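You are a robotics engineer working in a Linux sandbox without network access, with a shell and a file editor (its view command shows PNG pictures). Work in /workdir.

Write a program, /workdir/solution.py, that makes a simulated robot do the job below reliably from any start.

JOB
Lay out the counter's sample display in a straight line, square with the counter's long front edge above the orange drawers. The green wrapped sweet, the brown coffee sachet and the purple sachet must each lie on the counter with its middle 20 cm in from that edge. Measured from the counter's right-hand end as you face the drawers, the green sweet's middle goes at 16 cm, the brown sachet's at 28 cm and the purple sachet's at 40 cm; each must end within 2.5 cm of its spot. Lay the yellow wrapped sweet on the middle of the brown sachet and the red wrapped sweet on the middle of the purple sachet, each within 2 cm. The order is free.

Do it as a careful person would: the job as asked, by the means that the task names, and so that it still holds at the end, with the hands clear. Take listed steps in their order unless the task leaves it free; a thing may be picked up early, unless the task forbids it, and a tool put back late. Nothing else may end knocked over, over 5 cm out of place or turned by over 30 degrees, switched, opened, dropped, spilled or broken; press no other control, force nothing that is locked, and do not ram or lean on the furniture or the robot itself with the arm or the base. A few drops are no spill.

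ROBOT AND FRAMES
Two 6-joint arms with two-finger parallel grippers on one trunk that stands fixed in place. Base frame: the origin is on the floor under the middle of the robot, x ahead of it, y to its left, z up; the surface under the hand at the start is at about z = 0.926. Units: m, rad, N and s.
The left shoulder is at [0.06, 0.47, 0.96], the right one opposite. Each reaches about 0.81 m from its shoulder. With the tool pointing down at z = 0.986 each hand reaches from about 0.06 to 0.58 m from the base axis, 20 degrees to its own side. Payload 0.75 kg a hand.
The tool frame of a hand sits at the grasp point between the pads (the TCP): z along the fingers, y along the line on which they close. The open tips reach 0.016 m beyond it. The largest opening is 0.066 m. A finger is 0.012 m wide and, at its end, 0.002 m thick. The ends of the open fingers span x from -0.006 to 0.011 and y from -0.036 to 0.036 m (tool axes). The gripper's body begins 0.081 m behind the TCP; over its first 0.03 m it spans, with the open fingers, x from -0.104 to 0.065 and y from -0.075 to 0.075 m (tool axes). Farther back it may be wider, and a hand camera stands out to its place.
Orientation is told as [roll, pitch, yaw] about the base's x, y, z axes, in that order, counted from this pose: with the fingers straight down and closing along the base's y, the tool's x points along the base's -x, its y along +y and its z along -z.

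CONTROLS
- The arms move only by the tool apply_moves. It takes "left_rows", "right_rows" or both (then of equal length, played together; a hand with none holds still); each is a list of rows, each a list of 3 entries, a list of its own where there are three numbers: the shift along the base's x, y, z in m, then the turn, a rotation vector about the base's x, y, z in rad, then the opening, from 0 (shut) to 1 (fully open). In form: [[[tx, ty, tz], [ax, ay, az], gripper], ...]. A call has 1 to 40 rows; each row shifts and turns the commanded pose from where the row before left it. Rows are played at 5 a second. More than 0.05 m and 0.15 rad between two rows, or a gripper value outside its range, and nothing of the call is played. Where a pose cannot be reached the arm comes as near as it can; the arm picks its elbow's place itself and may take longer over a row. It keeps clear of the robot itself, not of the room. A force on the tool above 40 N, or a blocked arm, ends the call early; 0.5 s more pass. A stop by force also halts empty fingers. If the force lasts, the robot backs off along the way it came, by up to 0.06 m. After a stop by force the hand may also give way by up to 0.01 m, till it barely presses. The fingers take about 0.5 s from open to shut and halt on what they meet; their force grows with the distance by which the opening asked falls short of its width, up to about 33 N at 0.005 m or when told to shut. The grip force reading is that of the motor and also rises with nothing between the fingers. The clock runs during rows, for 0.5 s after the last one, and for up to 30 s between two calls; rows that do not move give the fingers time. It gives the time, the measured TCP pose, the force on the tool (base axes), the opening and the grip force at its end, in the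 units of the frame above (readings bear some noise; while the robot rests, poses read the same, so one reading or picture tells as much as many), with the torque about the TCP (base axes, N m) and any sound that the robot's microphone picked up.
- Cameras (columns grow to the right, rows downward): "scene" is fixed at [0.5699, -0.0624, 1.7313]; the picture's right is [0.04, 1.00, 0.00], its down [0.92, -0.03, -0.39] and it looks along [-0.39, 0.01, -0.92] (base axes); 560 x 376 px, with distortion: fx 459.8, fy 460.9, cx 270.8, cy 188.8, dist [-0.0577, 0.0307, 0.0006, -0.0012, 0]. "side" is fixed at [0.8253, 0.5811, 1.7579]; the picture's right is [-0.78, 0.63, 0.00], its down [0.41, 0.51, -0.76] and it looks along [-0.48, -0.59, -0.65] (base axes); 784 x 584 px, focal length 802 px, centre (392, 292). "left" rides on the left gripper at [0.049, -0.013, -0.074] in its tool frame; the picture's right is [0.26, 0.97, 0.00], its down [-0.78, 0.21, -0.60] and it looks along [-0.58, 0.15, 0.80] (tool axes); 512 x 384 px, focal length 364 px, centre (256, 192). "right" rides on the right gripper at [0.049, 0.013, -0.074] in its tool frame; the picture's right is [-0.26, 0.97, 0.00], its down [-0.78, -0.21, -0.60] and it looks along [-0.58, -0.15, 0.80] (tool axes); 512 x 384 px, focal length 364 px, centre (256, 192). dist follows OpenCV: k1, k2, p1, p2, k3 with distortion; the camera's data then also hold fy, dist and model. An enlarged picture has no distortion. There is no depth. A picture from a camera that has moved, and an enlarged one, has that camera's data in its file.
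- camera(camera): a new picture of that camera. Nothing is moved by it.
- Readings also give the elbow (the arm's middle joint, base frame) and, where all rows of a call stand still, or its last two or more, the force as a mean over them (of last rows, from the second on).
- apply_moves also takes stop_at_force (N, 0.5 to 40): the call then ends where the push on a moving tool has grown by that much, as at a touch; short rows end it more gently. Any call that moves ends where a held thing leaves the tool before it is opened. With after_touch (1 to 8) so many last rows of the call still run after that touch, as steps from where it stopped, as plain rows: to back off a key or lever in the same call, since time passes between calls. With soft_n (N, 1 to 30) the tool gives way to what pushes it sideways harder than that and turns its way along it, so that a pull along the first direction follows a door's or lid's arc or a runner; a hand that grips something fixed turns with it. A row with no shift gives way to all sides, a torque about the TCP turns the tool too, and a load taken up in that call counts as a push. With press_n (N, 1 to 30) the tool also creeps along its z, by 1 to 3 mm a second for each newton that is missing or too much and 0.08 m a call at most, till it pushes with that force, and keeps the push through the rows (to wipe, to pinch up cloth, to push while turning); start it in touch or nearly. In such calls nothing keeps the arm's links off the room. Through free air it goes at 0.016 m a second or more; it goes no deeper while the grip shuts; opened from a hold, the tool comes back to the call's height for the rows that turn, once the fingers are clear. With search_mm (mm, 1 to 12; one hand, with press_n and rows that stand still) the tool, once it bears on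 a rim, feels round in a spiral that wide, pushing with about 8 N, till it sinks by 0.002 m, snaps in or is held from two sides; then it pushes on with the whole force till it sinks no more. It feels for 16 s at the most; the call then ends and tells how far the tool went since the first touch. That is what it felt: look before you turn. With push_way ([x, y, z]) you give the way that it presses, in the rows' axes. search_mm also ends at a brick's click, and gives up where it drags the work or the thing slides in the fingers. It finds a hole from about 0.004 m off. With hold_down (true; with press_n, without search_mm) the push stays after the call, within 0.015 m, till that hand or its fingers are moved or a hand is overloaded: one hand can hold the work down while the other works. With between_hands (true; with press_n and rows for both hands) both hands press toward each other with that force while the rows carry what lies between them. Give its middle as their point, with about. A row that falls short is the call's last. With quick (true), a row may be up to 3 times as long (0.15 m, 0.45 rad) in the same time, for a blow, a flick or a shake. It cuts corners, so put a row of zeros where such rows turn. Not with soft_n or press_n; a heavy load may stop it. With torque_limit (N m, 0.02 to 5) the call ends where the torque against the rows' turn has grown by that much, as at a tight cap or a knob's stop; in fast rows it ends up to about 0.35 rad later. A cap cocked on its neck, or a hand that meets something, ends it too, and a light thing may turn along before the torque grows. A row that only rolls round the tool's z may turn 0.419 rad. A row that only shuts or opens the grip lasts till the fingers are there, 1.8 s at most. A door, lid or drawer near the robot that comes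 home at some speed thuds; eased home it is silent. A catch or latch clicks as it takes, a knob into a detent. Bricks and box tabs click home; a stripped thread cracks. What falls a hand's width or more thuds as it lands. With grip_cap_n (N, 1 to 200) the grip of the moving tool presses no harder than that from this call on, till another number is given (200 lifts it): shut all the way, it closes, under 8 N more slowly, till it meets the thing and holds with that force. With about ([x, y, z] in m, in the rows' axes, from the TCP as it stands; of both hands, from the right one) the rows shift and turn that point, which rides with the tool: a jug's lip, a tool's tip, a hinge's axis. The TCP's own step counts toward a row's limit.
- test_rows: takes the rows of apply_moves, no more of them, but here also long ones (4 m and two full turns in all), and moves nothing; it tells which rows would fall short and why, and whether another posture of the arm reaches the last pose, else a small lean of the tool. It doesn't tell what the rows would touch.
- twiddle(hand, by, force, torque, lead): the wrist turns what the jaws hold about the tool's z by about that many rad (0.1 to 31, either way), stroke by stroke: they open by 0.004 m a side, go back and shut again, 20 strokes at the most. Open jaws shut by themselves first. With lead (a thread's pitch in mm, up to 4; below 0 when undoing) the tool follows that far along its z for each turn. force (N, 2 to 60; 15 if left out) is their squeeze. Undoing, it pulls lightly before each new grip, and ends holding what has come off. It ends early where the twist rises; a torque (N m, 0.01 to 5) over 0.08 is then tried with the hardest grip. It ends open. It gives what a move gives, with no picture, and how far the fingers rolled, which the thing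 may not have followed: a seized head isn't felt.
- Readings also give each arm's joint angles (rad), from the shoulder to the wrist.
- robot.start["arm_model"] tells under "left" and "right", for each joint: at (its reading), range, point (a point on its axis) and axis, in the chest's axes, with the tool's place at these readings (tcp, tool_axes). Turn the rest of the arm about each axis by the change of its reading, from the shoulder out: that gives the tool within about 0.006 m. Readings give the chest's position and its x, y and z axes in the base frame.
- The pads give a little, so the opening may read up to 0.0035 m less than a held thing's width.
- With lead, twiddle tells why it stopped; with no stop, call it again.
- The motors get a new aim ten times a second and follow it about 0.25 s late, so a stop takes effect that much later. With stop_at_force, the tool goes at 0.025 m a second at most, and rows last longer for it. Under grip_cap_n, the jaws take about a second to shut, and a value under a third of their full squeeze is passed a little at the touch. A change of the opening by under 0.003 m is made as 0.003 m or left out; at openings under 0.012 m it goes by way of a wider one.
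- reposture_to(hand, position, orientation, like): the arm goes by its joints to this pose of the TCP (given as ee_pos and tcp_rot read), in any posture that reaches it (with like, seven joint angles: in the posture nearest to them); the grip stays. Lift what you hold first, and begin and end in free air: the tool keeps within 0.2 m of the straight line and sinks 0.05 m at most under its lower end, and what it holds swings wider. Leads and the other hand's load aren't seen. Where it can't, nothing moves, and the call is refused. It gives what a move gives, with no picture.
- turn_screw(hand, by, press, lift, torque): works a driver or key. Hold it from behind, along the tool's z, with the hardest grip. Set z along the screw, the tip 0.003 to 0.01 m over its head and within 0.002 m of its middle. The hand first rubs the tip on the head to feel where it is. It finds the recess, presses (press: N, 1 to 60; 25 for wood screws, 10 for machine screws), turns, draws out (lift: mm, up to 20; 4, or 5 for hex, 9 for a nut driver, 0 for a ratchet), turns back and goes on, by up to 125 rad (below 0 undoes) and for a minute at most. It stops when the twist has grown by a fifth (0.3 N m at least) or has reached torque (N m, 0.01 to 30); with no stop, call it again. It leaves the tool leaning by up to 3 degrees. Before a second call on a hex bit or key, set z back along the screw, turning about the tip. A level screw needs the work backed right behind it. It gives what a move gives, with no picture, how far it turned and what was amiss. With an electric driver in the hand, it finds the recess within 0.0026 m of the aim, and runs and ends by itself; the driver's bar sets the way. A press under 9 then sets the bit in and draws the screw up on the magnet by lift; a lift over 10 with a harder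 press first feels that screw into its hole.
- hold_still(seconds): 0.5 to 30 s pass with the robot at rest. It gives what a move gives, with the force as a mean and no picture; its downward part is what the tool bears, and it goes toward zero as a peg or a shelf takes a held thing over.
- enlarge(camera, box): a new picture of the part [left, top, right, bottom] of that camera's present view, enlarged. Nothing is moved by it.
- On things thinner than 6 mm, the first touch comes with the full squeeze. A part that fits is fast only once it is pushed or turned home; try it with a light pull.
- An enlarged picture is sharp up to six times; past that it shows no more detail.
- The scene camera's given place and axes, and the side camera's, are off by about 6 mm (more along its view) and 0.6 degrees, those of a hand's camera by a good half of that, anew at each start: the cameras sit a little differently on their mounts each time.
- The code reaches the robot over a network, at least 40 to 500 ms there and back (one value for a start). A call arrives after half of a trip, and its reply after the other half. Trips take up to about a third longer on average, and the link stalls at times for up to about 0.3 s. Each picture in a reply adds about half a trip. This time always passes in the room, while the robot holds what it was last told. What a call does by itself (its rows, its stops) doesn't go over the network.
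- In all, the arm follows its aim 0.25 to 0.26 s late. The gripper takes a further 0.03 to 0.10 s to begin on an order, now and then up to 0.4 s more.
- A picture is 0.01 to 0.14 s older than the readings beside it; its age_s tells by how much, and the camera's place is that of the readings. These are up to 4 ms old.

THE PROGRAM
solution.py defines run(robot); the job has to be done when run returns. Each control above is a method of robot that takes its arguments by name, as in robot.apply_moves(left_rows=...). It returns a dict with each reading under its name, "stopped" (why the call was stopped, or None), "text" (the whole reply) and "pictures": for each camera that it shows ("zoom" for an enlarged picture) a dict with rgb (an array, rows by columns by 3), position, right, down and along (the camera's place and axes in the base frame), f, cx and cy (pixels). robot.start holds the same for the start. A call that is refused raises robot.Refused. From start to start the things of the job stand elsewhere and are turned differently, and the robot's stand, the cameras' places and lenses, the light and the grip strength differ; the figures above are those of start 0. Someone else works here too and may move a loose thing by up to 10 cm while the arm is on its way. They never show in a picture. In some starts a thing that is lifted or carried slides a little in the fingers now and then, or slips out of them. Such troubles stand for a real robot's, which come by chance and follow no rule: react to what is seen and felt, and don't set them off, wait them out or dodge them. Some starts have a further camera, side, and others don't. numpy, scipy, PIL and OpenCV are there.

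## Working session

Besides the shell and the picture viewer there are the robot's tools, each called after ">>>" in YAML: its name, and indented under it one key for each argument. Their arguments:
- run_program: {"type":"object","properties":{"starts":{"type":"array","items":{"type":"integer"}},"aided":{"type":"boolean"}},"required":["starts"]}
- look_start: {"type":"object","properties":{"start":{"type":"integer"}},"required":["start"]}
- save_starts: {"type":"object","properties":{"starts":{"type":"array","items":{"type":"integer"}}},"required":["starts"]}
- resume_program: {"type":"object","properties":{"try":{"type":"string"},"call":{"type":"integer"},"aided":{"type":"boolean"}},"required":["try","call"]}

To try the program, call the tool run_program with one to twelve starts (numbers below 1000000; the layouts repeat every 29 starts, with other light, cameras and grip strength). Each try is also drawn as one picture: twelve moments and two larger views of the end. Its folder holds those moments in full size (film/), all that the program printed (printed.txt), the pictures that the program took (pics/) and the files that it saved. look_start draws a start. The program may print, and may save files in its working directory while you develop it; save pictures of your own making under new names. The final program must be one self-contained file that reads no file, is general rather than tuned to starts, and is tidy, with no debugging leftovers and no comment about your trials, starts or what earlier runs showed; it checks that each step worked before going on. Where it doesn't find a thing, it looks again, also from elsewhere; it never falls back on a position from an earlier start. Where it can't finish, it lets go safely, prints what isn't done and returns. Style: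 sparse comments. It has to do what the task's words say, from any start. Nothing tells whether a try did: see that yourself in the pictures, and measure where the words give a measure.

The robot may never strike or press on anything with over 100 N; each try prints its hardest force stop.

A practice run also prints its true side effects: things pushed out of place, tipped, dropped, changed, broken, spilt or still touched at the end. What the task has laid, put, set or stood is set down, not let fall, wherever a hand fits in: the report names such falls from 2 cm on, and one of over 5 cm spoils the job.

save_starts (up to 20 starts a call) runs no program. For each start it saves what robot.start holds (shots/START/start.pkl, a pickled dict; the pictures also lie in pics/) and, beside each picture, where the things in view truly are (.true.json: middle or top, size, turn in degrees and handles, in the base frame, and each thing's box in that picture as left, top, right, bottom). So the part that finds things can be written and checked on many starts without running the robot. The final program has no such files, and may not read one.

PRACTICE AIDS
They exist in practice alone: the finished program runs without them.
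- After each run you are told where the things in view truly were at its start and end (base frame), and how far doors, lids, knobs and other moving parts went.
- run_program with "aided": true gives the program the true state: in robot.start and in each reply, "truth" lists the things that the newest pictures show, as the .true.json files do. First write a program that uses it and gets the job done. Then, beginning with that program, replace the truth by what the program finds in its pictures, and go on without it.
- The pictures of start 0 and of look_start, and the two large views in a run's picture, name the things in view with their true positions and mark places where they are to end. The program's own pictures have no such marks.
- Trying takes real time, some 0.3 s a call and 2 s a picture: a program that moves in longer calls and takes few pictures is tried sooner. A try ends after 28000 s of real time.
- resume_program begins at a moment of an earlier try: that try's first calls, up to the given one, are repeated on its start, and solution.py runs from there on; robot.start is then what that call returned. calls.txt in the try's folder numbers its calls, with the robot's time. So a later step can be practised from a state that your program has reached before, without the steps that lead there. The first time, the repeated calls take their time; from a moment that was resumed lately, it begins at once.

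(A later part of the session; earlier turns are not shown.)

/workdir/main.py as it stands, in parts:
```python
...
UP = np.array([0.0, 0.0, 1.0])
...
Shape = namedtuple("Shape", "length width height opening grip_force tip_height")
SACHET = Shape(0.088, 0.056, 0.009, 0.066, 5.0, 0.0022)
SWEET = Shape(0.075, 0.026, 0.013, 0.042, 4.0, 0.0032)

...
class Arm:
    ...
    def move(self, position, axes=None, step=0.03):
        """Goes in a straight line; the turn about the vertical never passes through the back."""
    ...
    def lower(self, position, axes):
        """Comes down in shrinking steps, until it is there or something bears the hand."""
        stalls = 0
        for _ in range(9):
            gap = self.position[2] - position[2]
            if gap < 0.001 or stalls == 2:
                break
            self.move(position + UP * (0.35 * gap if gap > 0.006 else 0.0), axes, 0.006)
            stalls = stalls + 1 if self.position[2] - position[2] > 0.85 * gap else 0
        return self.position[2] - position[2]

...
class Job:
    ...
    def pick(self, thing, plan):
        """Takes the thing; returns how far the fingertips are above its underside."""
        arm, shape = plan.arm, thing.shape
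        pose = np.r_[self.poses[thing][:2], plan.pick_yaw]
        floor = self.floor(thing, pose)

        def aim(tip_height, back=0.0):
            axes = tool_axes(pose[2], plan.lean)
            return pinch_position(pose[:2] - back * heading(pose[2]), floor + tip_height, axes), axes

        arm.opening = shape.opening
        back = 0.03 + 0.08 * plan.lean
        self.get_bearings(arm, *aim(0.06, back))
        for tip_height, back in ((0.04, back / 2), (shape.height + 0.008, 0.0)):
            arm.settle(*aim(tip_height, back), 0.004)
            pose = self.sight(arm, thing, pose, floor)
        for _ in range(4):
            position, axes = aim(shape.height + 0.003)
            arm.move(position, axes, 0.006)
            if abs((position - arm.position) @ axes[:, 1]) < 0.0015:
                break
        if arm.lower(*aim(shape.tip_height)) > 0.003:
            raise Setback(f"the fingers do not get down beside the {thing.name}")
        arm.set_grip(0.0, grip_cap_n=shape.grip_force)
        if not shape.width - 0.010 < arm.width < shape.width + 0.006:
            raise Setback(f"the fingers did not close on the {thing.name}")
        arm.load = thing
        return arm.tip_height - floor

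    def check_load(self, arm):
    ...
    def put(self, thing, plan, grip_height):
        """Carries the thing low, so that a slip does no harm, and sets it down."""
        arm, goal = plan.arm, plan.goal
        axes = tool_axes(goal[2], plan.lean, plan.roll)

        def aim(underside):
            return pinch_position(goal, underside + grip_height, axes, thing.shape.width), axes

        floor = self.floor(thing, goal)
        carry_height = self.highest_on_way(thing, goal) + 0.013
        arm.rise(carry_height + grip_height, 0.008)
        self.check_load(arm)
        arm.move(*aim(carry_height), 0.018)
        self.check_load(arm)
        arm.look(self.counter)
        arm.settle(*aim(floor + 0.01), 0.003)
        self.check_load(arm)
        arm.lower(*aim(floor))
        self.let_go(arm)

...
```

```bash
cd /workdir && ls runs | tail -5; grep -v "find\|look" runs/009*start5/notes.txt | cut -c1-170 | sed -n 1,140p
```

```text
008_start3
008_start5
008_start6
009_start21
009_start5
   3.3 #1   move [ 240. -560. 1116.] miss [ 0.7  0.6 -3.6] [-0.8 -0.1  0.1] r tip 169.9 w 65.9 F [-7.6  5.6 -9.5] g 0.2
   9.9 #2   move [ 100. -760. 1136.] miss [ 1.4 -2.   1.3] [-0.1 -0.4  0.3] r tip 195.1 w 65.9 F [ -1.   13.4 -12.7] g 0.1
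   9.9 #3 mount right [ 1.3  0.5 -3.3]
  13.8 #4   move [ 240.  560. 1116.] miss [ 2.1  0.2 -2. ] [ 0.8 -0.2 -0.1] l tip 171.5 w 65.9 F [-7.6 -5.6 -8.2] g 0.0
  20.4 #5   move [ 100.  760. 1136.] miss [ 0.7  1.1 -1.1] [ 0.  -0.3 -0.2] l tip 192.7 w 65.9 F [ -0.9 -12.1 -11.9] g 0.1
  20.4 #6 mount left [ 1.3 -1.7 -0.3]
  20.4 #14 SURVEY b(58.1 369.2 0) p(41.6 554.0 0) g(89.6 263.4 89) r(103.4 134.5 89) y(32.5 249.0 89)
  20.4 #14 MOVE brown sachet right yaw -0 lean 31 roll 0 cost 2.8 from (333.5 53.5 -0) to (474.7 -36.8 -0)
  36.0 #15   move [ 256.6   53.5 1004.4] miss [ 0.3 -1.2  2.1] [ 0.3 -0.2 -0.6] r tip 62.0 w 65.9 F [ -5.3 -30.   -8.5] g 0.1
  38.6 #17   move [293.2  53.5 984.4] miss [-0.   1.8 -0.3] [0.2 0.2 0.3] r tip 39.6 w 65.9 F [ -9.5 -33.3  -8.3] g 0.0
  38.6 #18 SETBACK the brown sachet is not where it was
  40.8 #19   move [ 292.6   54.3 1014.5] miss [0.4 1.2 0.2]  r tip 70.2 w 65.9 F [ -8.5 -32.2 -10.2] g 0.1
  45.0 #20   move [ 240. -560. 1116.] miss [ 2.7 -1.1 -0.6] [-0.5 -0.4 -0.2] r tip 173.0 w 65.9 F [ -9.5   5.  -11.7] g 0.0
  51.6 #21   move [ 240.  560. 1116.] miss [-1.1  1.8 -0.5] [0.7 0.1 0.4] l tip 173.1 w 65.9 F [-1.2  0.7  4.3] g 0.0
  51.6 #24 SURVEY b(109.5 364.1 -0) p(41.6 554.0 0) g(89.5 263.3 88) r(103.4 134.5 89) y(32.8 249.0 89)
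  51.6 #24 MOVE brown sachet left yaw -1 lean 10 roll 0 cost 5.7 from (384.9 48.1 -1) to (340.4 44.3 -0)
  59.0 #25   move [ 341.8   48.8 1003.3] miss [ 0.7 -1.4 -0.4] [-0.5  0.1 -0. ] l tip 59.3 w 65.9 F [-10.5  20.5  -6.9] g 0.0
  61.5 #27   move [363.8  48.4 983.3] miss [ 0.2 -1.8 -2.9] [ 0.1  0.1 -0.1] l tip 37.1 w 65.9 F [-1.3 -0.7  5.7] g 0.0
  63.8 #29   move [385.8  48.  960.3] miss [ 0.8 -1.  -2.1] [ 0.2  0.5 -0.1] l tip 14.8 w 65.9 F [-13.9  16.7  -2.6] g 0.0
  65.8 #31   move [385.8  47.5 955.3] miss [ 1.6 -1.3 -2. ] [ 0.1 -0.1 -0.5] l tip 9.9 w 65.9 F [ 16.1 -19.4   3. ] g 0.1
  66.9 #32   move [385.8  47.5 948.2] miss [-0.9 -1.1 -1.5] [-0.3 -0.1  0.1] l tip 3.2 w 65.9 F [ 15.9 -20.3   1.6] g 0.1
  68.1 #33   move [385.8  47.5 945.5] miss [ 1.  -0.4  3.1] [-0.3 -0.2  0.1] l tip 5.1 w 65.9 F [-13.   17.4  -5.2] g 0.0
  69.2 #34   move [385.8  47.5 945.5] miss [ 0.4  0.3 -1.2] [ 0.1 -0.  -0.1] l tip 0.9 w 65.9 F [ 2.9 -2.6  8. ] g 0.1
  74.0 #37   grip (0.0,) {'grip_cap_n': 5.0} l tip 1.3 w 52.8 F [-0.9  0.7 -0.5] g 3.1
  75.3 #38   move [386.3  47.3 957.7] miss [-0.3 -0.2 -1.2]  l tip 13.1 w 52.8 F [ 0.5  0.6 -9.5] g 3.3
  76.9 #39   move [341.2  44.3 957.6] miss [ 2.3  1.9 -1.6] [ 0.2 -0.   0.1] l tip 12.6 w 52.8 F [ 13.4 -18.6   1.3] g 2.9
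  78.8 #41   move [341.2  44.3 948.7] miss [ 0.1 -0.3  2.7] [-0.1 -0.2 -0.3] l tip 8.1 w 52.8 F [ 4.9 -8.1  4.5] g 3.0
  80.0 #42   move [341.2  44.3 947. ] miss [-0.4 -1.  -1.5] [0.  0.1 0. ] l tip 2.2 w 52.8 F [ 2.5 -3.4  5.5] g 3.0
  83.5 #44   grip (0.066,) {} l tip 2.8 w 65.7 F [-0.8  0.2 -0.1] g 0.1
  85.5 #45   move [339.9  43.6 983.4] miss [-0.8 -0.3  0.2]  l tip 40.2 w 65.7 F [  0.2   0.8 -10.2] g 0.0
  87.1 #46   move [ 339.1   43.3 1013.3] miss [-0.1  0.4  0.4]  l tip 70.5 w 65.7 F [ 1.1  0.4 -8.2] g 0.1
  90.9 #47   move [ 240.  560. 1116.] miss [-0.3  0.8  0.1] [ 1.1 -0.2 -0.3] l tip 173.4 w 65.7 F [ -7.2  -5.4 -10.9] g 0.1
  90.9 #50 SURVEY b(63.4 359.7 -0) p(41.6 554.0 0) g(89.6 263.3 88) r(103.4 134.5 89) y(32.8 249.0 89)
  90.9 #50 MOVE brown sachet left yaw -1 lean 31 roll -9 cost 3.6 from (338.7 44.0 -1) to (474.7 -36.8 -0)
  98.3 #51   move [ 261.8   45.2 1004.4] miss [-2.9 -2.4 -0.4] [-0.6  0.1 -0.3] l tip 59.3 w 65.7 F [-3.1 16.8 -5.2] g 0.1
 100.9 #53   move [298.5  44.6 984.4] miss [-0.4  0.5  1.2] [-0.6  0.1  0. ] l tip 40.9 w 65.7 F [-6.2 14.6 -1.8] g 0.0
 103.5 #55   move [335.1  43.5 961.4] miss [ 1.1 -3.3  0. ] [-0.1 -0.2 -0.6] l tip 16.9 w 65.7 F [-8.  14.4 -0.7] g 0.1
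 105.4 #57   move [335.1  43.5 956.4] miss [ 0.7 -1.   0.6] [-0.3 -0.2 -0.1] l tip 12.4 w 65.7 F [ 1.1 -6.6  5.1] g 0.0
 106.8 #58   move [335.1  43.5 950.2] miss [ 1.5  0.5 -1.4] [-0.   0.1 -0. ] l tip 4.5 w 65.7 F [ 0.9 -2.9  5.8] g 0.1
 107.9 #59   move [335.1  43.5 946.6] miss [ 1.6 -0.4 -1.8] [-0.   0.1  0. ] l tip 0.4 w 65.9 F [ 1.4 -2.   7.7] g 0.2
 112.8 #62   grip (0.0,) {'grip_cap_n': 5.0} l tip 0.5 w 52.2 F [-2.1  3.9  0.4] g 3.5
 115.1 #63   move [336.1  42.  971. ] miss [-1.5 -0.7 -0.8]  l tip 25.7 w 51.7 F [ 2.7 -5.  -4.8] g 5.3
 117.9 #64   move [471.2 -34.9 974.5] miss [-1.9  0.9 -2.1] [0.1 0.4 0.1] l tip 24.7 w 51.9 F [-18.3  25.7  -8. ] g 5.3
 119.7 #66   move [471.2 -34.9 958.5] miss [ 1.1  0.1 -2.3] [ 0.5 -0.4 -0.1] l tip 8.8 w 51.9 F [ 3.7 -4.7  6.6] g 5.3
 120.9 #67   move [471.2 -34.9 951.2] miss [ 0.2 -0.1 -1.6] [-0.  -0.  -0.1] l tip 1.9 w 51.9 F [ 20.1 -28.7   3.1] g 5.3
 122.0 #68   move [471.2 -34.9 948.5] miss [0.6 0.1 1.5] [-0.  -0.1 -0.1] l tip 2.4 w 51.9 F [ 12.5 -18.    0.6] g 5.7
 123.2 #69   move [471.2 -34.9 948.5] miss [ 0.4  0.2 -0.2] [-0.2 -0.3 -0.2] l tip 0.6 w 51.7 F [-2.7  5.2 -3.8] g 4.7
 125.9 #71   grip (0.066,) {} l tip 1.3 w 65.7 F [-8.2 13.1 -4.3] g 0.0
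 127.9 #72   move [471.7 -34.7 988.6] miss [ 0.6  0.8 -0.5]  l tip 39.4 w 65.7 F [-19.2  26.7  -7.8] g 0.0
 129.5 #73   move [ 472.3  -33.9 1018.7] miss [-1.   0.2 -0.5]  l tip 69.4 w 65.7 F [-19.7  26.4  -9.6] g 0.0
 134.0 #74   move [ 240.  560. 1116.] miss [1.6 5.  0.9] [ 1.3  0.1 -0.4] l tip 174.2 w 65.7 F [ -7.2  -4.9 -11.3] g 0.1
 134.0 #77 SURVEY b(199.0 279.8 -6) p(41.6 554.0 0) g(89.5 263.3 88) r(103.4 134.5 89) y(32.8 249.0 89)
 134.0 #77 MOVE purple sachet left yaw 0 lean 18 roll 0 cost 0.8 from (318.5 238.5 0) to (475.7 83.2 -0)
 140.2 #78   move [ 262.5  238.5 1004. ] miss [ 3.6 -3.  -0.5] [-0.8  0.1 -0. ] l tip 59.1 w 65.7 F [-6.1  9.6 -3.7] g 0.1
 142.5 #80   move [290.1 238.5 984. ] miss [ 1.7 -2.7 -3.3] [-0.2 -0.2 -0.1] l tip 36.6 w 65.7 F [-0.3 -1.8  7.1] g 0.0
 144.9 #82   move [317.7 238.5 961. ] miss [-0.5 -3.8 -2. ] [-0.1  0.1 -0.3] l tip 15.0 w 65.7 F [-9.9  6.9 -2.7] g 0.1
 146.7 #84   move [317.7 238.5 956. ] miss [ 1.4 -0.5 -0.4] [ 0.2 -0.2 -0.2] l tip 11.5 w 65.7 F [ 8.5 -9.5  2.9] g 0.2
 148.1 #85   move [317.7 238.5 949.5] miss [ 0.3 -0.  -2.1] [-0.   0.1  0.1] l tip 3.4 w 65.7 F [ 0.2 -0.5  5.5] g 0.1
 149.2 #86   move [317.7 238.5 946.2] miss [ 1.  -0.2 -2.6] [-0.  -0.2 -0.3] l tip -0.4 w 65.7 F [ 1.4 -0.5  7.3] g 0.1
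 154.4 #89   grip (0.0,) {'grip_cap_n': 5.0} l tip -0.4 w 52.1 F [ 2.5 -1.9  2.9] g 4.3
 155.8 #90   move [318.8 237.8 956.6] miss [-0.4 -0.3 -0.8]  l tip 11.8 w 52.1 F [  0.3  -0.4 -10.7] g 4.8
 159.5 #91   move [474.8  83.2 956.6] miss [-0.8  2.2 -0.9] [0.4 0.4 0.4] l tip 11.5 w 52.4 F [-15.6  14.7  -3.8] g 3.6
 161.1 #93   move [474.8  83.2 953.6] miss [0.5 0.9 0.3] [-0.2  0.2  0.1] l tip 9.8 w 52.4 F [-15.9  16.   -3.2] g 3.4
 162.5 #94   move [474.8  83.2 947.2] miss [ 1.1  1.  -2.4] [ 0.3 -0.1  0.3] l tip 0.6 w 52.4 F [ 2.7 -1.9  5.8] g 3.8
 163.7 #95   move [474.8  83.2 943.6] miss [1.2 0.1 0.4] [-0.1 -0.2 -0.1] l tip -0.1 w 52.6 F [ 16.8 -15.9   6.4] g 4.6
 166.8 #97   grip (0.066,) {} l tip -0.1 w 65.5 F [ 7.4 -7.7  2.7] g 0.0
 168.9 #98   move [475.6  83.7 984. ] miss [-0.5 -1.1  1.9]  l tip 41.6 w 65.5 F [-0.2 -0.1 -8.9] g 0.1
 170.5 #99   move [ 475.1   82.6 1014.3] miss [-1.1 -0.9 -0.1]  l tip 69.8 w 65.5 F [-18.9  19.2  -9.6] g 0.1
 174.5 #100   move [ 240.  560. 1116.] miss [-0.8  0.2 -0. ] [ 1.1  0.2 -0.5] l tip 173.3 w 65.5 F [ -6.7  -5.7 -10.8] g 0.0
 174.5 #103 SURVEY b(199.0 279.8 -6) p(200.8 399.3 0) g(89.5 263.3 88) r(103.4 134.5 89) y(32.8 249.0 89)
 174.5 #103 MOVE green sweet right yaw 88 lean 10 roll 0 cost 0.4 from (364.1 -52.6 88) to (473.8 -156.8 -0)
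 181.7 #104   move [ 362.4  -95.7 1003.3] miss [-2.2 -0.4 -0.7] [-0.2 -0.4 -0.1] r tip 59.2 w 42.0 F [-14.1 -17.5  -6.4] g 0.0
 183.9 #106   move [363.3 -73.7 983.3] miss [0.6 1.5 0.4] [-0.  -0.3  0.7] r tip 40.3 w 42.0 F [-15.2 -19.2  -6.7] g 0.1
 186.2 #108   move [364.6 -51.7 964.3] miss [1.1 3.  2.2] [ 0.3  0.2 -0.2] r tip 23.1 w 42.0 F [-14.2 -19.5  -3.8] g 0.1
 188.2 #110   move [364.9 -51.8 959.3] miss [1.1 3.5 1.4] [ 0.5 -0.  -0.2] r tip 17.3 w 42.0 F [18.1 21.1  2.9] g 0.1
 189.5 #111   move [364.9 -51.8 951.5] miss [ 0.3 -0.8 -1.7] [-0.2 -0.5  0.1] r tip 6.3 w 42.0 F [17.4 21.8  2.6] g 0.0
 190.7 #112   move [364.9 -51.8 946.5] miss [-1.2 -0.1 -2.2] [ 0.1 -0.1  0. ] r tip 0.9 w 42.0 F [3.6 3.6 7.1] g 0.1
 195.8 #115   grip (0.0,) {'grip_cap_n': 4.0} r tip -0.9 w 25.1 F [7.7 8.6 2.8] g 2.9
 197.5 #116   move [362.7 -51.6 968.5] miss [ 1.  -1.3 -2.3]  r tip 22.8 w 25.1 F [-1.5 -0.9 -9.5] g 2.5
 202.9 #117   move [ 474.7 -156.8  968.4] miss [ 2.3 -0.8  2.5] [ 0.4 -0.2  0.1] r tip 27.5 w 25.1 F [-21.2 -15.9  -7.3] g 2.7
 205.1 #119   move [ 474.7 -156.8  952.4] miss [ 1.  -0.4 -1.2] [ 0.2  0.3 -0.1] r tip 7.9 w 25.1 F [21.7 18.5  3.1] g 3.0
 206.2 #120   move [ 474.7 -156.8  945.5] miss [ 0.5 -0.9 -0.5] [-0.  -0.1 -0.3] r tip 1.7 w 25.1 F [22.7 17.5  1.5] g 2.5
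 207.4 #121   move [ 474.7 -156.8  942.4] miss [ 0.2 -0.3  0.7] [ 0.3 -0.1  0.1] r tip -0.3 w 25.3 F [7.7 4.9 7.6] g 4.0
 210.1 #123   grip (0.042,) {} r tip 0.3 w 42.0 F [-6.6 -3.7 -5. ] g 0.2
 212.1 #124   move [ 474.7 -156.2  983.5] miss [-0.7  1.   1.3]  r tip 41.1 w 42.0 F [ -0.6  -1.2 -10.2] g 0.0
 213.7 #125   move [ 474.  -155.2 1013.7] miss [-0.7  0.6 -0.4]  r tip 69.5 w 42.0 F [-17.9 -14.2  -9.7] g 0.0
 217.2 #126   move [ 240. -560. 1116.] miss [ 1.4 -0.8  3.4] [-0.4 -0.3  0.1] r tip 177.1 w 65.9 F [ 2.6  0.  -9.2] g 0.1
 217.2 #129 SURVEY b(199.0 279.8 -6) p(200.8 399.3 0) g(201.0 160.2 -1) r(103.4 134.5 89) y(32.8 249.0 89)
 217.2 #129 MOVE red sweet right yaw 89 lean 31 roll 0 cost 3.4 from (377.0 -181.5 89) to (380.0 -6.0 -0)
 224.8 #130   move [ 375.6 -258.4 1004.4] miss [-0.9 -0.9  7.1] [ 0.3 -0.8 -0.3] r tip 66.8 w 42.4 F [-14.1  -4.9  -5.6] g 0.1
 227.5 #132   move [ 376.3 -221.7  984.4] miss [ 1.8  1.5 -1.1] [ 0.4  0.  -0.1] r tip 38.9 w 42.4 F [-13.4  -7.8  -2.7] g 0.0
 229.9 #134   move [ 377.4 -185.1  965.4] miss [ 1.1  1.2 -4. ] [-0.3 -0.1 -0. ] r tip 16.9 w 42.4 F [-12.2  -9.8  -1.8] g 0.1
 231.0 #135   move [ 377.4 -185.1  965.4] miss [ 0.8  1.1 -1.3] [-0.   0.5  0.1] r tip 19.5 w 42.4 F [-4.2 -1.1 -8.7] g 0.1
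 232.8 #137   move [ 377.5 -185.1  960.4] miss [1.6 1.  1.1] [ 0.6 -0.1 -0.3] r tip 17.1 w 42.4 F [17.1  9.6  0.5] g 0.0
 233.9 #138   move [ 377.5 -185.1  960.4] miss [-0.5  0.4 -0.5] [ 0.  -0.   0.2] r tip 15.5 w 42.4 F [14.2  7.1 -2.8] g 0.2
 235.3 #139   move [ 377.5 -185.1  951.8] miss [0.3 1.  1.1] [ 0.3 -0.  -0.1] r tip 8.6 w 42.4 F [2.7 2.6 7.1] g 0.1
 236.4 #140   move [ 377.5 -185.1  947.6] miss [-0.5  0.7  0.6] [ 0.3  0.  -0.1] r tip 3.8 w 42.4 F [2.8 2.  7.2] g 0.1
 241.5 #143   grip (0.0,) {'grip_cap_n': 4.0} r tip 4.2 w 24.7 F [-1.5 -0.8  0. ] g 4.4
 243.1 #144   move [ 376.6 -184.4  970.6] miss [ 0.1 -1.2  0.7]  r tip 27.0 w 24.7 F [ -0.8   0.6 -10.5] g 4.5
 248.5 #145   move [376.4  -6.  970.6] miss [-0.7  0.3 -0.7] [ 1.  -0.2  0.1] r tip 25.3 w 24.7 F [-11.5 -26.5  -6. ] g 4.6
 250.4 #147   move [376.4  -6.  958.6] miss [-0.6 -1.1 -5.4] [-0.4  0.3 -0. ] r tip 8.7 w 24.7 F [11.5 22.2  2.5] g 4.3
 251.6 #148   move [376.4  -6.  958.6] miss [-0.1  0.2  1. ] [ 0.1  0.  -0.1] r tip 15.2 w 24.7 F [ -0.9  -0.9 -10.6] g 4.8
 253.0 #149   move [376.4  -6.  952.4] miss [ 0.2  0.3 -0.5] [ 0.3 -0.1  0.1] r tip 7.5 w 24.7 F [3.9 9.9 5.6] g 5.5
 254.1 #150   move [376.4  -6.  948.6] miss [-0.3 -2.2 -0.7] [-0.4  0.1 -0.2] r tip 3.4 w 24.7 F [ -4.9 -12.6   0.6] g 4.4
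 256.8 #152   grip (0.042,) {} r tip 3.4 w 41.6 F [-3.1 -6.5 -4.5] g 0.1
 258.8 #153   move [375.3  -8.4 984.5] miss [0.1 2.1 3.5]  r tip 43.6 w 41.6 F [-1.6 -3.8 -9.5] g 0.0
 260.4 #154   move [ 375.4   -6.3 1014.4] miss [-0.4  0.3  2.6]  r tip 72.4 w 41.6 F [-10.5 -23.3  -9. ] g 0.1
 264.4 #155   move [ 240. -560. 1116.] miss [ 1.9 -3.1  0.2] [-0.8 -0.4  0.5] r tip 173.7 w 65.7 F [ -8.3   4.8 -11.8] g 0.2
 264.4 #158 SURVEY b(199.0 279.8 -6) p(200.8 399.3 0) g(201.0 160.2 -1) r(103.5 308.2 -1) y(32.8 249.0 89)
 264.4 #158 MOVE red sweet left yaw -1 lean 25 roll 0 cost 0.9 from (378.5 -7.8 -1) to (476.5 82.5 -0)
 272.2 #159   move [ 311.2   -6.2 1004.3] miss [ 0.8  0.1 -1.7] [-1.1 -0.  -0. ] l tip 57.8 w 43.5 F [-6.7 19.6 -5.4] g 0.1
 274.6 #161   move [343.7  -6.9 984.3] miss [-0.6 -1.3  1.8] [-0.2 -0.1 -0. ] l tip 41.7 w 43.5 F [-10.2  20.6  -5.3] g 0.0
 277.0 #163   move [376.1  -7.8 965.3] miss [-1.  -1.   1.4] [-0.3  0.4  0.3] l tip 22.3 w 43.5 F [-10.9  19.4  -3.3] g 0.0
 278.9 #165   move [376.1  -7.4 960.3] miss [ 0.2  0.2 -0.5] [ 0.1  0.1 -0.2] l tip 15.5 w 43.5 F [ 4.7 -9.6  5.6] g 0.0
 280.3 #166   move [376.1  -7.4 951.8] miss [ 0.6  0.2 -0.9] [ 0.1 -0.  -0.1] l tip 6.6 w 43.5 F [ 1.6 -3.3  6.9] g 0.0
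 281.4 #167   move [376.1  -7.4 947.5] miss [ 0.6 -0.1 -0.8] [-0.1 -0.  -0. ] l tip 2.4 w 43.5 F [ 0.8 -3.1  6.3] g 0.2
 287.2 #170   grip (0.0,) {'grip_cap_n': 4.0} l tip 2.7 w 24.9 F [ 1.8 -3.6  0.1] g 3.6
 288.8 #171   move [375.4  -8.4 969.1] miss [-0.3 -1.6  1. ]  l tip 25.6 w 24.9 F [ 0.3  0.4 -9.1] g 3.6
 291.3 #172   move [474.1  82.5 969. ] miss [-1.4 -0.2  0.6] [-0.5  0.2  0.2] l tip 25.2 w 24.9 F [ 16.6 -18.8   2.2] g 3.9
 293.0 #174   move [474.1  82.5 966. ] miss [ 0.4 -0.   3.1] [-0.1 -0.  -0.2] l tip 24.7 w 24.9 F [-14.8  16.6  -5.5] g 3.9
 294.2 #175   move [474.1  82.5 966. ] miss [-0.2 -0.  -2.2] [ 0.1 -0.1 -0. ] l tip 19.4 w 24.9 F [ 2.9 -3.   6.8] g 3.8
 295.4 #176   move [474.1  82.5 958.7] miss [-1.4 -0.7 -2.7] [-0.   0.3  0. ] l tip 11.7 w 25.1 F [ 3.4 -4.5  7.7] g 4.1
 298.6 #178   grip (0.042,) {} l tip 11.5 w 42.0 F [-7.7  7.5 -3.6] g 0.0
 300.3 #179   move [472.2  82.6 984.3] miss [ 0.3 -0.9  2.3]  l tip 42.2 w 42.0 F [-0.2  0.4 -9. ] g 0.0
 301.9 #180   move [ 472.5   81.7 1014.5] miss [-1.1  0.7  3.7]  l tip 73.6 w 42.0 F [-2.2  1.9 -8.6] g 0.1
 305.7 #181   move [ 240.  560. 1116.] miss [-2.2  3.6 -0.7] [ 0.8 -0.  -0.3] l tip 172.9 w 65.9 F [ -6.   -5.1 -10.4] g 0.1
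 305.7 #184 SURVEY b(199.0 279.8 -6) p(200.8 399.3 0) g(201.0 160.2 -1) r(201.6 399.8 -1) y(32.8 249.0 89)
 305.7 #184 MOVE yellow sweet right yaw 88 lean 31 roll 0 cost 1.5 from (307.3 -66.4 88) to (473.7 -36.9 90)
 313.2 #185   move [ 304.8 -143.3 1004.4] miss [0.9 3.3 3.1] [ 0.4 -0.7 -0.1] r tip 62.8 w 40.7 F [-10.5 -10.   -3.4] g 0.0
 315.7 #187   move [ 306.  -106.7  984.4] miss [2.2 2.  2. ] [ 0.2 -0.7 -0.1] r tip 41.8 w 40.7 F [-10.1 -13.   -2.7] g 0.0
 318.3 #189   move [307.6 -70.1 965.4] miss [0.5 1.9 3.6] [ 0.5 -0.4 -0.3] r tip 24.4 w 40.7 F [ -9.2 -13.1  -2.5] g 0.1
 320.2 #191   move [307.4 -70.1 960.4] miss [-0.5  3.7  1.6] [ 0.2 -0.1  0.2] r tip 17.6 w 40.7 F [-11.5 -13.   -4. ] g 0.0
 321.6 #192   move [307.4 -70.1 952.6] miss [ 1.5  1.3 -0.4] [ 0.1 -0.1  0. ] r tip 7.8 w 40.7 F [-1.4 -0.6  5.2] g 0.1
 322.8 #193   move [307.4 -70.1 947.6] miss [ 1.1  0.7 -2. ] [-0.2 -0.1 -0. ] r tip 1.2 w 40.7 F [2.2 1.9 7.4] g 0.1
 328.2 #196   grip (0.0,) {'grip_cap_n': 4.0} r tip 1.3 w 24.9 F [ 3.2  1.5 -0.4] g 4.0
 329.8 #197   move [308.9 -69.7 967.7] miss [-2.8 -0.2 -1.2]  r tip 22.0 w 24.9 F [ -0.4   0.1 -10.6] g 3.6
 332.7 #198   move [473.7 -40.6 967.7] miss [-1.6 -4.1 -3. ] [-0.7  0.2  0.3] r tip 20.3 w 24.9 F [-24.7 -18.9  -6.6] g 3.5
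 334.5 #200   move [473.7 -40.6 964.7] miss [2.3 0.9 2.1] [ 0.2 -0.1 -0.5] r tip 22.4 w 24.9 F [-19.2 -15.6  -3.7] g 4.4
 335.9 #201   move [473.7 -40.6 958.9] miss [ 0.2  1.9 -0.3] [ 0.3  0.1 -0.1] r tip 14.2 w 24.9 F [28.  21.3  1.9] g 3.9
 337.1 #202   move [473.7 -40.6 954.7] miss [ 0.8 -0.   1.8] [-0.  -0.3  0.1] r tip 12.1 w 24.9 F [26.1 22.   3. ] g 4.2
```

```bash
cd /workdir && python3 - <<'E'
s=open('main.py').read()
s=s.replace("""            if gap < 0.001 or stalls == 2:
                break
            self.move(position + UP * (0.35 * gap if gap > 0.006 else 0.0), axes, 0.006)""","""            if gap < 0.0015 or stalls == 2:
                break
            self.move(position + UP * (0.35 * gap if gap > 0.006 else 0.2 * gap), axes, 0.006)""")
s=s.replace("""        arm.load = thing
        return arm.tip_height - floor
""","""        arm.load = thing
        return max(arm.tip_height - floor, shape.tip_height)
""")
s=s.replace("arm.lower(*aim(floor))","arm.lower(*aim(floor + 0.0005))")
s=s.replace("SWEET = Shape(0.075, 0.026, 0.013, 0.042, 4.0, 0.0032)","SWEET = Shape(0.075, 0.026, 0.013, 0.042, 4.0, 0.003)")
open('main.py','w').write(s)
E
cat main.py dev/dbg.py > solution.py; python3 -c "import ast;ast.parse(open('solution.py').read())"
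```

```text
(no output)
```

>>> run_program:
  starts: [58,59,61,62,64,65]

```text
start 58: the program ran to its end; ended at 60 s after 35 calls; force stops 0; side effects: none; picture: runs/010_start58/film.png
truly, at the start (base frame, m): coffee sachet middle [0.451, 0.072, 0.93], turned -90.0 degrees; ube powder sachet middle [0.285, 0.128, 0.93], turned -90.0 degrees; wrapped polvoron middle [0.278, 0.025, 0.932], turned -90.0 degrees; wrapped polvoron middle [0.298, -0.082, 0.932], turned -90.0 degrees; wrapped polvoron middle [0.352, -0.188, 0.932], turned -90.0 degrees; calamansi middle [0.577, -0.116, 0.943], turned -137.0 degrees; calamansi middle [0.583, -0.075, 0.943], turned 57.0 degrees; calamansi middle [0.576, -0.015, 0.943], turned -75.0 degrees; calamansi middle [0.594, 0.017, 0.943], turned 105.0 degrees; calamansi middle [0.606, 0.048, 0.943], turned 157.0 degrees; calamansi middle [0.598, -0.041, 0.943], turned -124.0 degrees; calamansi middle [0.616, -0.079, 0.943], turned -139.0 degrees; juice dish middle [0.59, 0.27, 0.937], turned -90.0 degrees; calamansi middle [0.613, -0.012, 0.943], turned -169.0 degrees; calamansi middle [0.633, 0.071, 0.943], turned 60.0 degrees; calamansi middle [0.631, -0.109, 0.943], turned -4.0 degrees
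truly, at the end (base frame, m): coffee sachet middle [0.434, -0.067, 0.93], turned -95.0 degrees; ube powder sachet middle [0.285, 0.128, 0.93], turned -90.0 degrees; wrapped polvoron middle [0.278, 0.025, 0.932], turned -90.0 degrees; wrapped polvoron middle [0.298, -0.082, 0.932], turned -90.0 degrees; wrapped polvoron middle [0.352, -0.188, 0.932], turned -90.0 degrees; calamansi middle [0.583, -0.075, 0.943], turned 57.0 degrees; calamansi middle [0.576, -0.015, 0.943], turned -75.0 degrees; calamansi middle [0.577, -0.116, 0.943], turned -137.0 degrees; calamansi middle [0.598, -0.041, 0.943], turned -124.0 degrees; calamansi middle [0.594, 0.017, 0.943], turned 105.0 degrees; calamansi middle [0.616, -0.079, 0.943], turned -139.0 degrees; calamansi middle [0.613, -0.012, 0.943], turned -169.0 degrees; calamansi middle [0.631, -0.049, 0.943], turned -59.0 degrees; calamansi middle [0.631, -0.109, 0.943], turned -4.0 degrees; calamansi middle [0.606, 0.048, 0.943], turned 157.0 degrees; plastic basket middle [0.64, -0.03, 0.96], turned -90.0 degrees
Looking again: a pose is beyond the left arm's reach
Looking again: a pose is beyond the left arm's reach
Looking again: a pose is beyond the left arm's reach
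Looking again: a pose is beyond the left arm's reach
Looking again: a pose is beyond the left arm's reach
Looking again: a pose is beyond the left arm's reach
Looking again: a pose is beyond the left arm's reach
Looking again: a pose is beyond the left arm's reach
Looking again: a pose is beyond the left arm's reach
Looking again: a pose is beyond the left arm's reach
Looking again: a pose is beyond the left arm's reach
Looking again: a pose is beyond the left arm's reach
Looking again: a pose is beyond the left arm's reach
Looking again: a pose is beyond the left arm's reach
Looking again: a pose is beyond the left arm's reach
Looking again: a pose is beyond the left arm's reach
Looking again: a pose is beyond the left arm's reach
Looking again: a pose is beyond the left arm's reach
Looking again: a pose is beyond the left arm's reach
Looking again: a pose is beyond the left arm's reach
Looking again: a pose is beyond the left arm's reach
Looking again: a pose is beyond the left arm's reach
Looking again: a pose is beyond the left arm's reach
Looking again: a pose is beyond the left arm's reach
Looking again: a pose is beyond the left arm's reach
Looking again: a pose is beyond the left arm's reach
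Looking again: a pose is beyond the left arm's reach
Looking again: a pose is beyond the left arm's reach
Looking again: a pose is beyond the left arm's reach
Looking again: a pose is beyond the left arm's reach
Looking again: a pose is beyond the left arm's reach
Looking again: a pose is beyond the left arm's reach
Looking again: a pose is beyond the left arm's reach
Looking again: a pose is beyond the left arm's reach
Looking again: a pose is beyond the left arm's reach
Looking again: a pose is beyond the left arm's reach
Looking again: a pose is beyond the left arm's reach
Looking again: a pose is beyond the left arm's reach
Looking again: a pose is beyond the left arm's reach
Not done: brown sachet, purple sachet, green sweet, red sweet, yellow sweet

start 59: the program ran to its end; ended at 278 s after 192 calls; force stops 0; side effects: none; picture: runs/010_start59/film.png
truly, at the start (base frame, m): coffee sachet middle [0.433, 0.123, 0.93], turned -90.0 degrees; ube powder sachet middle [0.292, 0.211, 0.93], turned -90.0 degrees; wrapped polvoron middle [0.361, 0.003, 0.932], turned -90.0 degrees; wrapped polvoron middle [0.353, -0.197, 0.932], turned -90.0 degrees; wrapped polvoron middle [0.36, -0.104, 0.932], turned -90.0 degrees; calamansi middle [0.576, 0.035, 0.943], turned -75.0 degrees; calamansi middle [0.594, 0.067, 0.943], turned 105.0 degrees; calamansi middle [0.577, -0.066, 0.943], turned -137.0 degrees; calamansi middle [0.583, -0.025, 0.943], turned 57.0 degrees; calamansi middle [0.606, 0.098, 0.943], turned 157.0 degrees; calamansi middle [0.598, 0.009, 0.943], turned -124.0 degrees; calamansi middle [0.613, 0.039, 0.943], turned -169.0 degrees; calamansi middle [0.631, 0.068, 0.943], turned -125.0 degrees; calamansi middle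 [0.633, 0.121, 0.943], turned 60.0 degrees; calamansi middle [0.616, -0.029, 0.943], turned -139.0 degrees; calamansi middle [0.631, 0.001, 0.943], turned -59.0 degrees
truly, at the end (base frame, m): coffee sachet middle [0.428, -0.018, 0.93], turned -92.0 degrees; ube powder sachet middle [0.425, 0.104, 0.93], turned -89.0 degrees; wrapped polvoron middle [0.429, -0.138, 0.932], turned 180.0 degrees; wrapped polvoron middle [0.432, -0.016, 0.941], turned -90.0 degrees; wrapped polvoron middle [0.421, 0.102, 0.941], turned -90.0 degrees
The display is laid out.

start 61: the program ran to its end; ended at 280 s after 171 calls; force stops 0; side effects: none; picture: runs/010_start61/film.png
truly, at the start (base frame, m): coffee sachet middle [0.43, 0.129, 0.93], turned -90.0 degrees; halo-halo counter top [0.58, 0.7, 0.926], turned -90.0 degrees; ube powder sachet middle [0.321, 0.175, 0.93], turned -90.0 degrees; wrapped polvoron middle [0.274, 0.014, 0.932], turned -90.0 degrees; wrapped polvoron middle [0.27, -0.171, 0.932], turned -90.0 degrees; wrapped polvoron middle [0.317, -0.3, 0.932], turned -90.0 degrees; halo-halo glass middle [0.58, 0.65, 0.992], turned -90.0 degrees; halo-halo glass middle [0.61, 0.75, 0.992], turned -90.0 degrees; calamansi middle [0.577, -0.116, 0.943], turned -137.0 degrees; calamansi middle [0.583, -0.075, 0.943], turned 57.0 degrees; ice bowl middle [0.61, 0.48, 0.955], turned -90.0 degrees; calamansi middle [0.576, -0.015, 0.943], turned -75.0 degrees; sago tub middle [0.6, 0.92, 0.963], turned -90.0 degrees; calamansi middle [0.598, -0.041, 0.943], turned -124.0 degrees; calamansi middle [0.616, -0.079, 0.943], turned -139.0 degrees; calamansi middle [0.631, -0.109, 0.943], turned -4.0 degrees
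truly, at the end (base frame, m): coffee sachet middle [0.426, -0.069, 0.93], turned -90.0 degrees; ube powder sachet middle [0.43, 0.053, 0.93], turned -90.0 degrees; wrapped polvoron middle [0.427, -0.189, 0.932], turned -180.0 degrees; wrapped polvoron middle [0.425, -0.067, 0.941], turned 90.0 degrees; wrapped polvoron middle [0.429, 0.057, 0.941], turned -95.0 degrees; ice bowl middle [0.61, 0.48, 0.955], turned -90.0 degrees
The display is laid out.

start 62: the program ran to its end; ended at 316 s after 168 calls; force stops 0; side effects: none; picture: runs/010_start62/film.png
truly, at the start (base frame, m): coffee sachet middle [0.362, 0.038, 0.93], turned -90.0 degrees; ube powder sachet middle [0.281, 0.239, 0.93], turned -90.0 degrees; wrapped polvoron middle [0.254, -0.058, 0.932], turned -90.0 degrees; wrapped polvoron middle [0.253, -0.165, 0.932], turned -90.0 degrees; wrapped polvoron middle [0.317, -0.254, 0.932], turned -90.0 degrees; calamansi middle [0.577, -0.116, 0.943], turned -137.0 degrees; calamansi middle [0.576, -0.015, 0.943], turned -75.0 degrees; calamansi middle [0.583, -0.075, 0.943], turned 57.0 degrees; calamansi middle [0.594, 0.017, 0.943], turned 105.0 degrees; calamansi middle [0.606, 0.048, 0.943], turned 157.0 degrees; calamansi middle [0.598, -0.041, 0.943], turned -124.0 degrees; calamansi middle [0.613, -0.011, 0.943], turned -169.0 degrees; calamansi middle [0.633, 0.071, 0.943], turned 60.0 degrees; calamansi middle [0.616, -0.079, 0.943], turned -139.0 degrees; juice dish middle [0.59, 0.27, 0.937], turned -90.0 degrees; calamansi middle [0.631, 0.018, 0.943], turned -125.0 degrees
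truly, at the end (base frame, m): coffee sachet middle [0.427, -0.071, 0.93], turned -91.0 degrees; ube powder sachet middle [0.422, 0.047, 0.93], turned -90.0 degrees; wrapped polvoron middle [0.421, -0.192, 0.932], turned 0.0 degrees; wrapped polvoron middle [0.424, -0.068, 0.941], turned 89.0 degrees; wrapped polvoron middle [0.418, 0.047, 0.941], turned -94.0 degrees
The display is laid out.

start 64: the program ran to its end; ended at 275 s after 182 calls; force stops 0; side effects: none; picture: runs/010_start64/film.png
truly, at the start (base frame, m): coffee sachet middle [0.401, 0.068, 0.93], turned -90.0 degrees; ube powder sachet middle [0.35, 0.223, 0.93], turned -90.0 degrees; wrapped polvoron middle [0.257, -0.104, 0.932], turned -90.0 degrees; wrapped polvoron middle [0.272, -0.231, 0.932], turned -90.0 degrees; wrapped polvoron middle [0.423, -0.275, 0.932], turned -90.0 degrees; calamansi middle [0.577, -0.116, 0.943], turned -137.0 degrees; calamansi middle [0.576, -0.015, 0.943], turned -75.0 degrees; calamansi middle [0.583, -0.075, 0.943], turned 57.0 degrees; calamansi middle [0.594, 0.017, 0.943], turned 105.0 degrees; calamansi middle [0.606, 0.048, 0.943], turned 157.0 degrees; calamansi middle [0.598, -0.041, 0.943], turned -124.0 degrees; calamansi middle [0.613, -0.011, 0.943], turned -169.0 degrees; calamansi middle [0.616, -0.079, 0.943], turned -139.0 degrees; calamansi middle [0.631, -0.109, 0.943], turned -4.0 degrees; calamansi middle [0.631, 0.018, 0.943], turned -125.0 degrees; calamansi middle [0.633, 0.071, 0.943], turned 60.0 degrees
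truly, at the end (base frame, m): coffee sachet middle [0.427, -0.074, 0.93], turned -89.0 degrees; ube powder sachet middle [0.419, 0.048, 0.93], turned -91.0 degrees; wrapped polvoron middle [0.422, -0.191, 0.932], turned 0.0 degrees; wrapped polvoron middle [0.43, -0.073, 0.941], turned -89.0 degrees; wrapped polvoron middle [0.423, 0.049, 0.941], turned -95.0 degrees; halo-halo glass middle [0.58, 0.65, 0.992], turned -90.0 degrees; ice bowl middle [0.61, 0.48, 0.955], turned -90.0 degrees; ice cube middle [0.61, 0.464, 0.953], turned -90.0 degrees
Looking again: the green sweet is not where it was
The display is laid out.

start 65: the program ran to its end; ended at 212 s after 145 calls; force stops 0; side effects: none; picture: runs/010_start65/film.png
truly, at the start (base frame, m): coffee sachet middle [0.351, 0.015, 0.93], turned -90.0 degrees; halo-halo counter top [0.58, 0.7, 0.926], turned -90.0 degrees; ube powder sachet middle [0.285, 0.173, 0.93], turned -90.0 degrees; wrapped polvoron middle [0.276, -0.042, 0.932], turned -90.0 degrees; wrapped polvoron middle [0.362, -0.179, 0.932], turned -90.0 degrees; wrapped polvoron middle [0.269, -0.298, 0.932], turned -90.0 degrees; calamansi middle [0.577, -0.116, 0.943], turned -137.0 degrees; calamansi middle [0.576, -0.015, 0.943], turned -75.0 degrees; calamansi middle [0.594, 0.017, 0.943], turned 105.0 degrees; calamansi middle [0.606, 0.048, 0.943], turned 157.0 degrees; calamansi middle [0.583, -0.075, 0.943], turned 57.0 degrees; calamansi middle [0.598, -0.041, 0.943], turned -124.0 degrees; calamansi middle [0.613, -0.012, 0.943], turned -169.0 degrees; mango middle [0.67, -0.26, 0.952], turned -10.0 degrees; calamansi middle [0.633, 0.071, 0.943], turned 60.0 degrees; calamansi middle [0.631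, -0.109, 0.943], turned -4.0 degrees
truly, at the end (base frame, m): coffee sachet middle [0.417, -0.068, 0.93], turned -89.0 degrees; halo-halo counter top [0.58, 0.7, 0.926], turned -90.0 degrees; ube powder sachet middle [0.416, 0.055, 0.93], turned -90.0 degrees; wrapped polvoron middle [0.419, -0.188, 0.932], turned 0.0 degrees; wrapped polvoron middle [0.416, -0.067, 0.941], turned 1.0 degrees; wrapped polvoron middle [0.418, 0.058, 0.941], turned -94.0 degrees; halo-halo glass middle [0.58, 0.65, 0.992], turned -90.0 degrees; ice cube middle [0.61, 0.496, 0.953], turned -90.0 degrees; ice bowl middle [0.61, 0.48, 0.955], turned -90.0 degrees; ice cube middle [0.61, 0.464, 0.953], turned -90.0 degrees; halo-halo glass middle [0.61, 0.75, 0.992], turned -90.0 degrees
The display is laid out.
```

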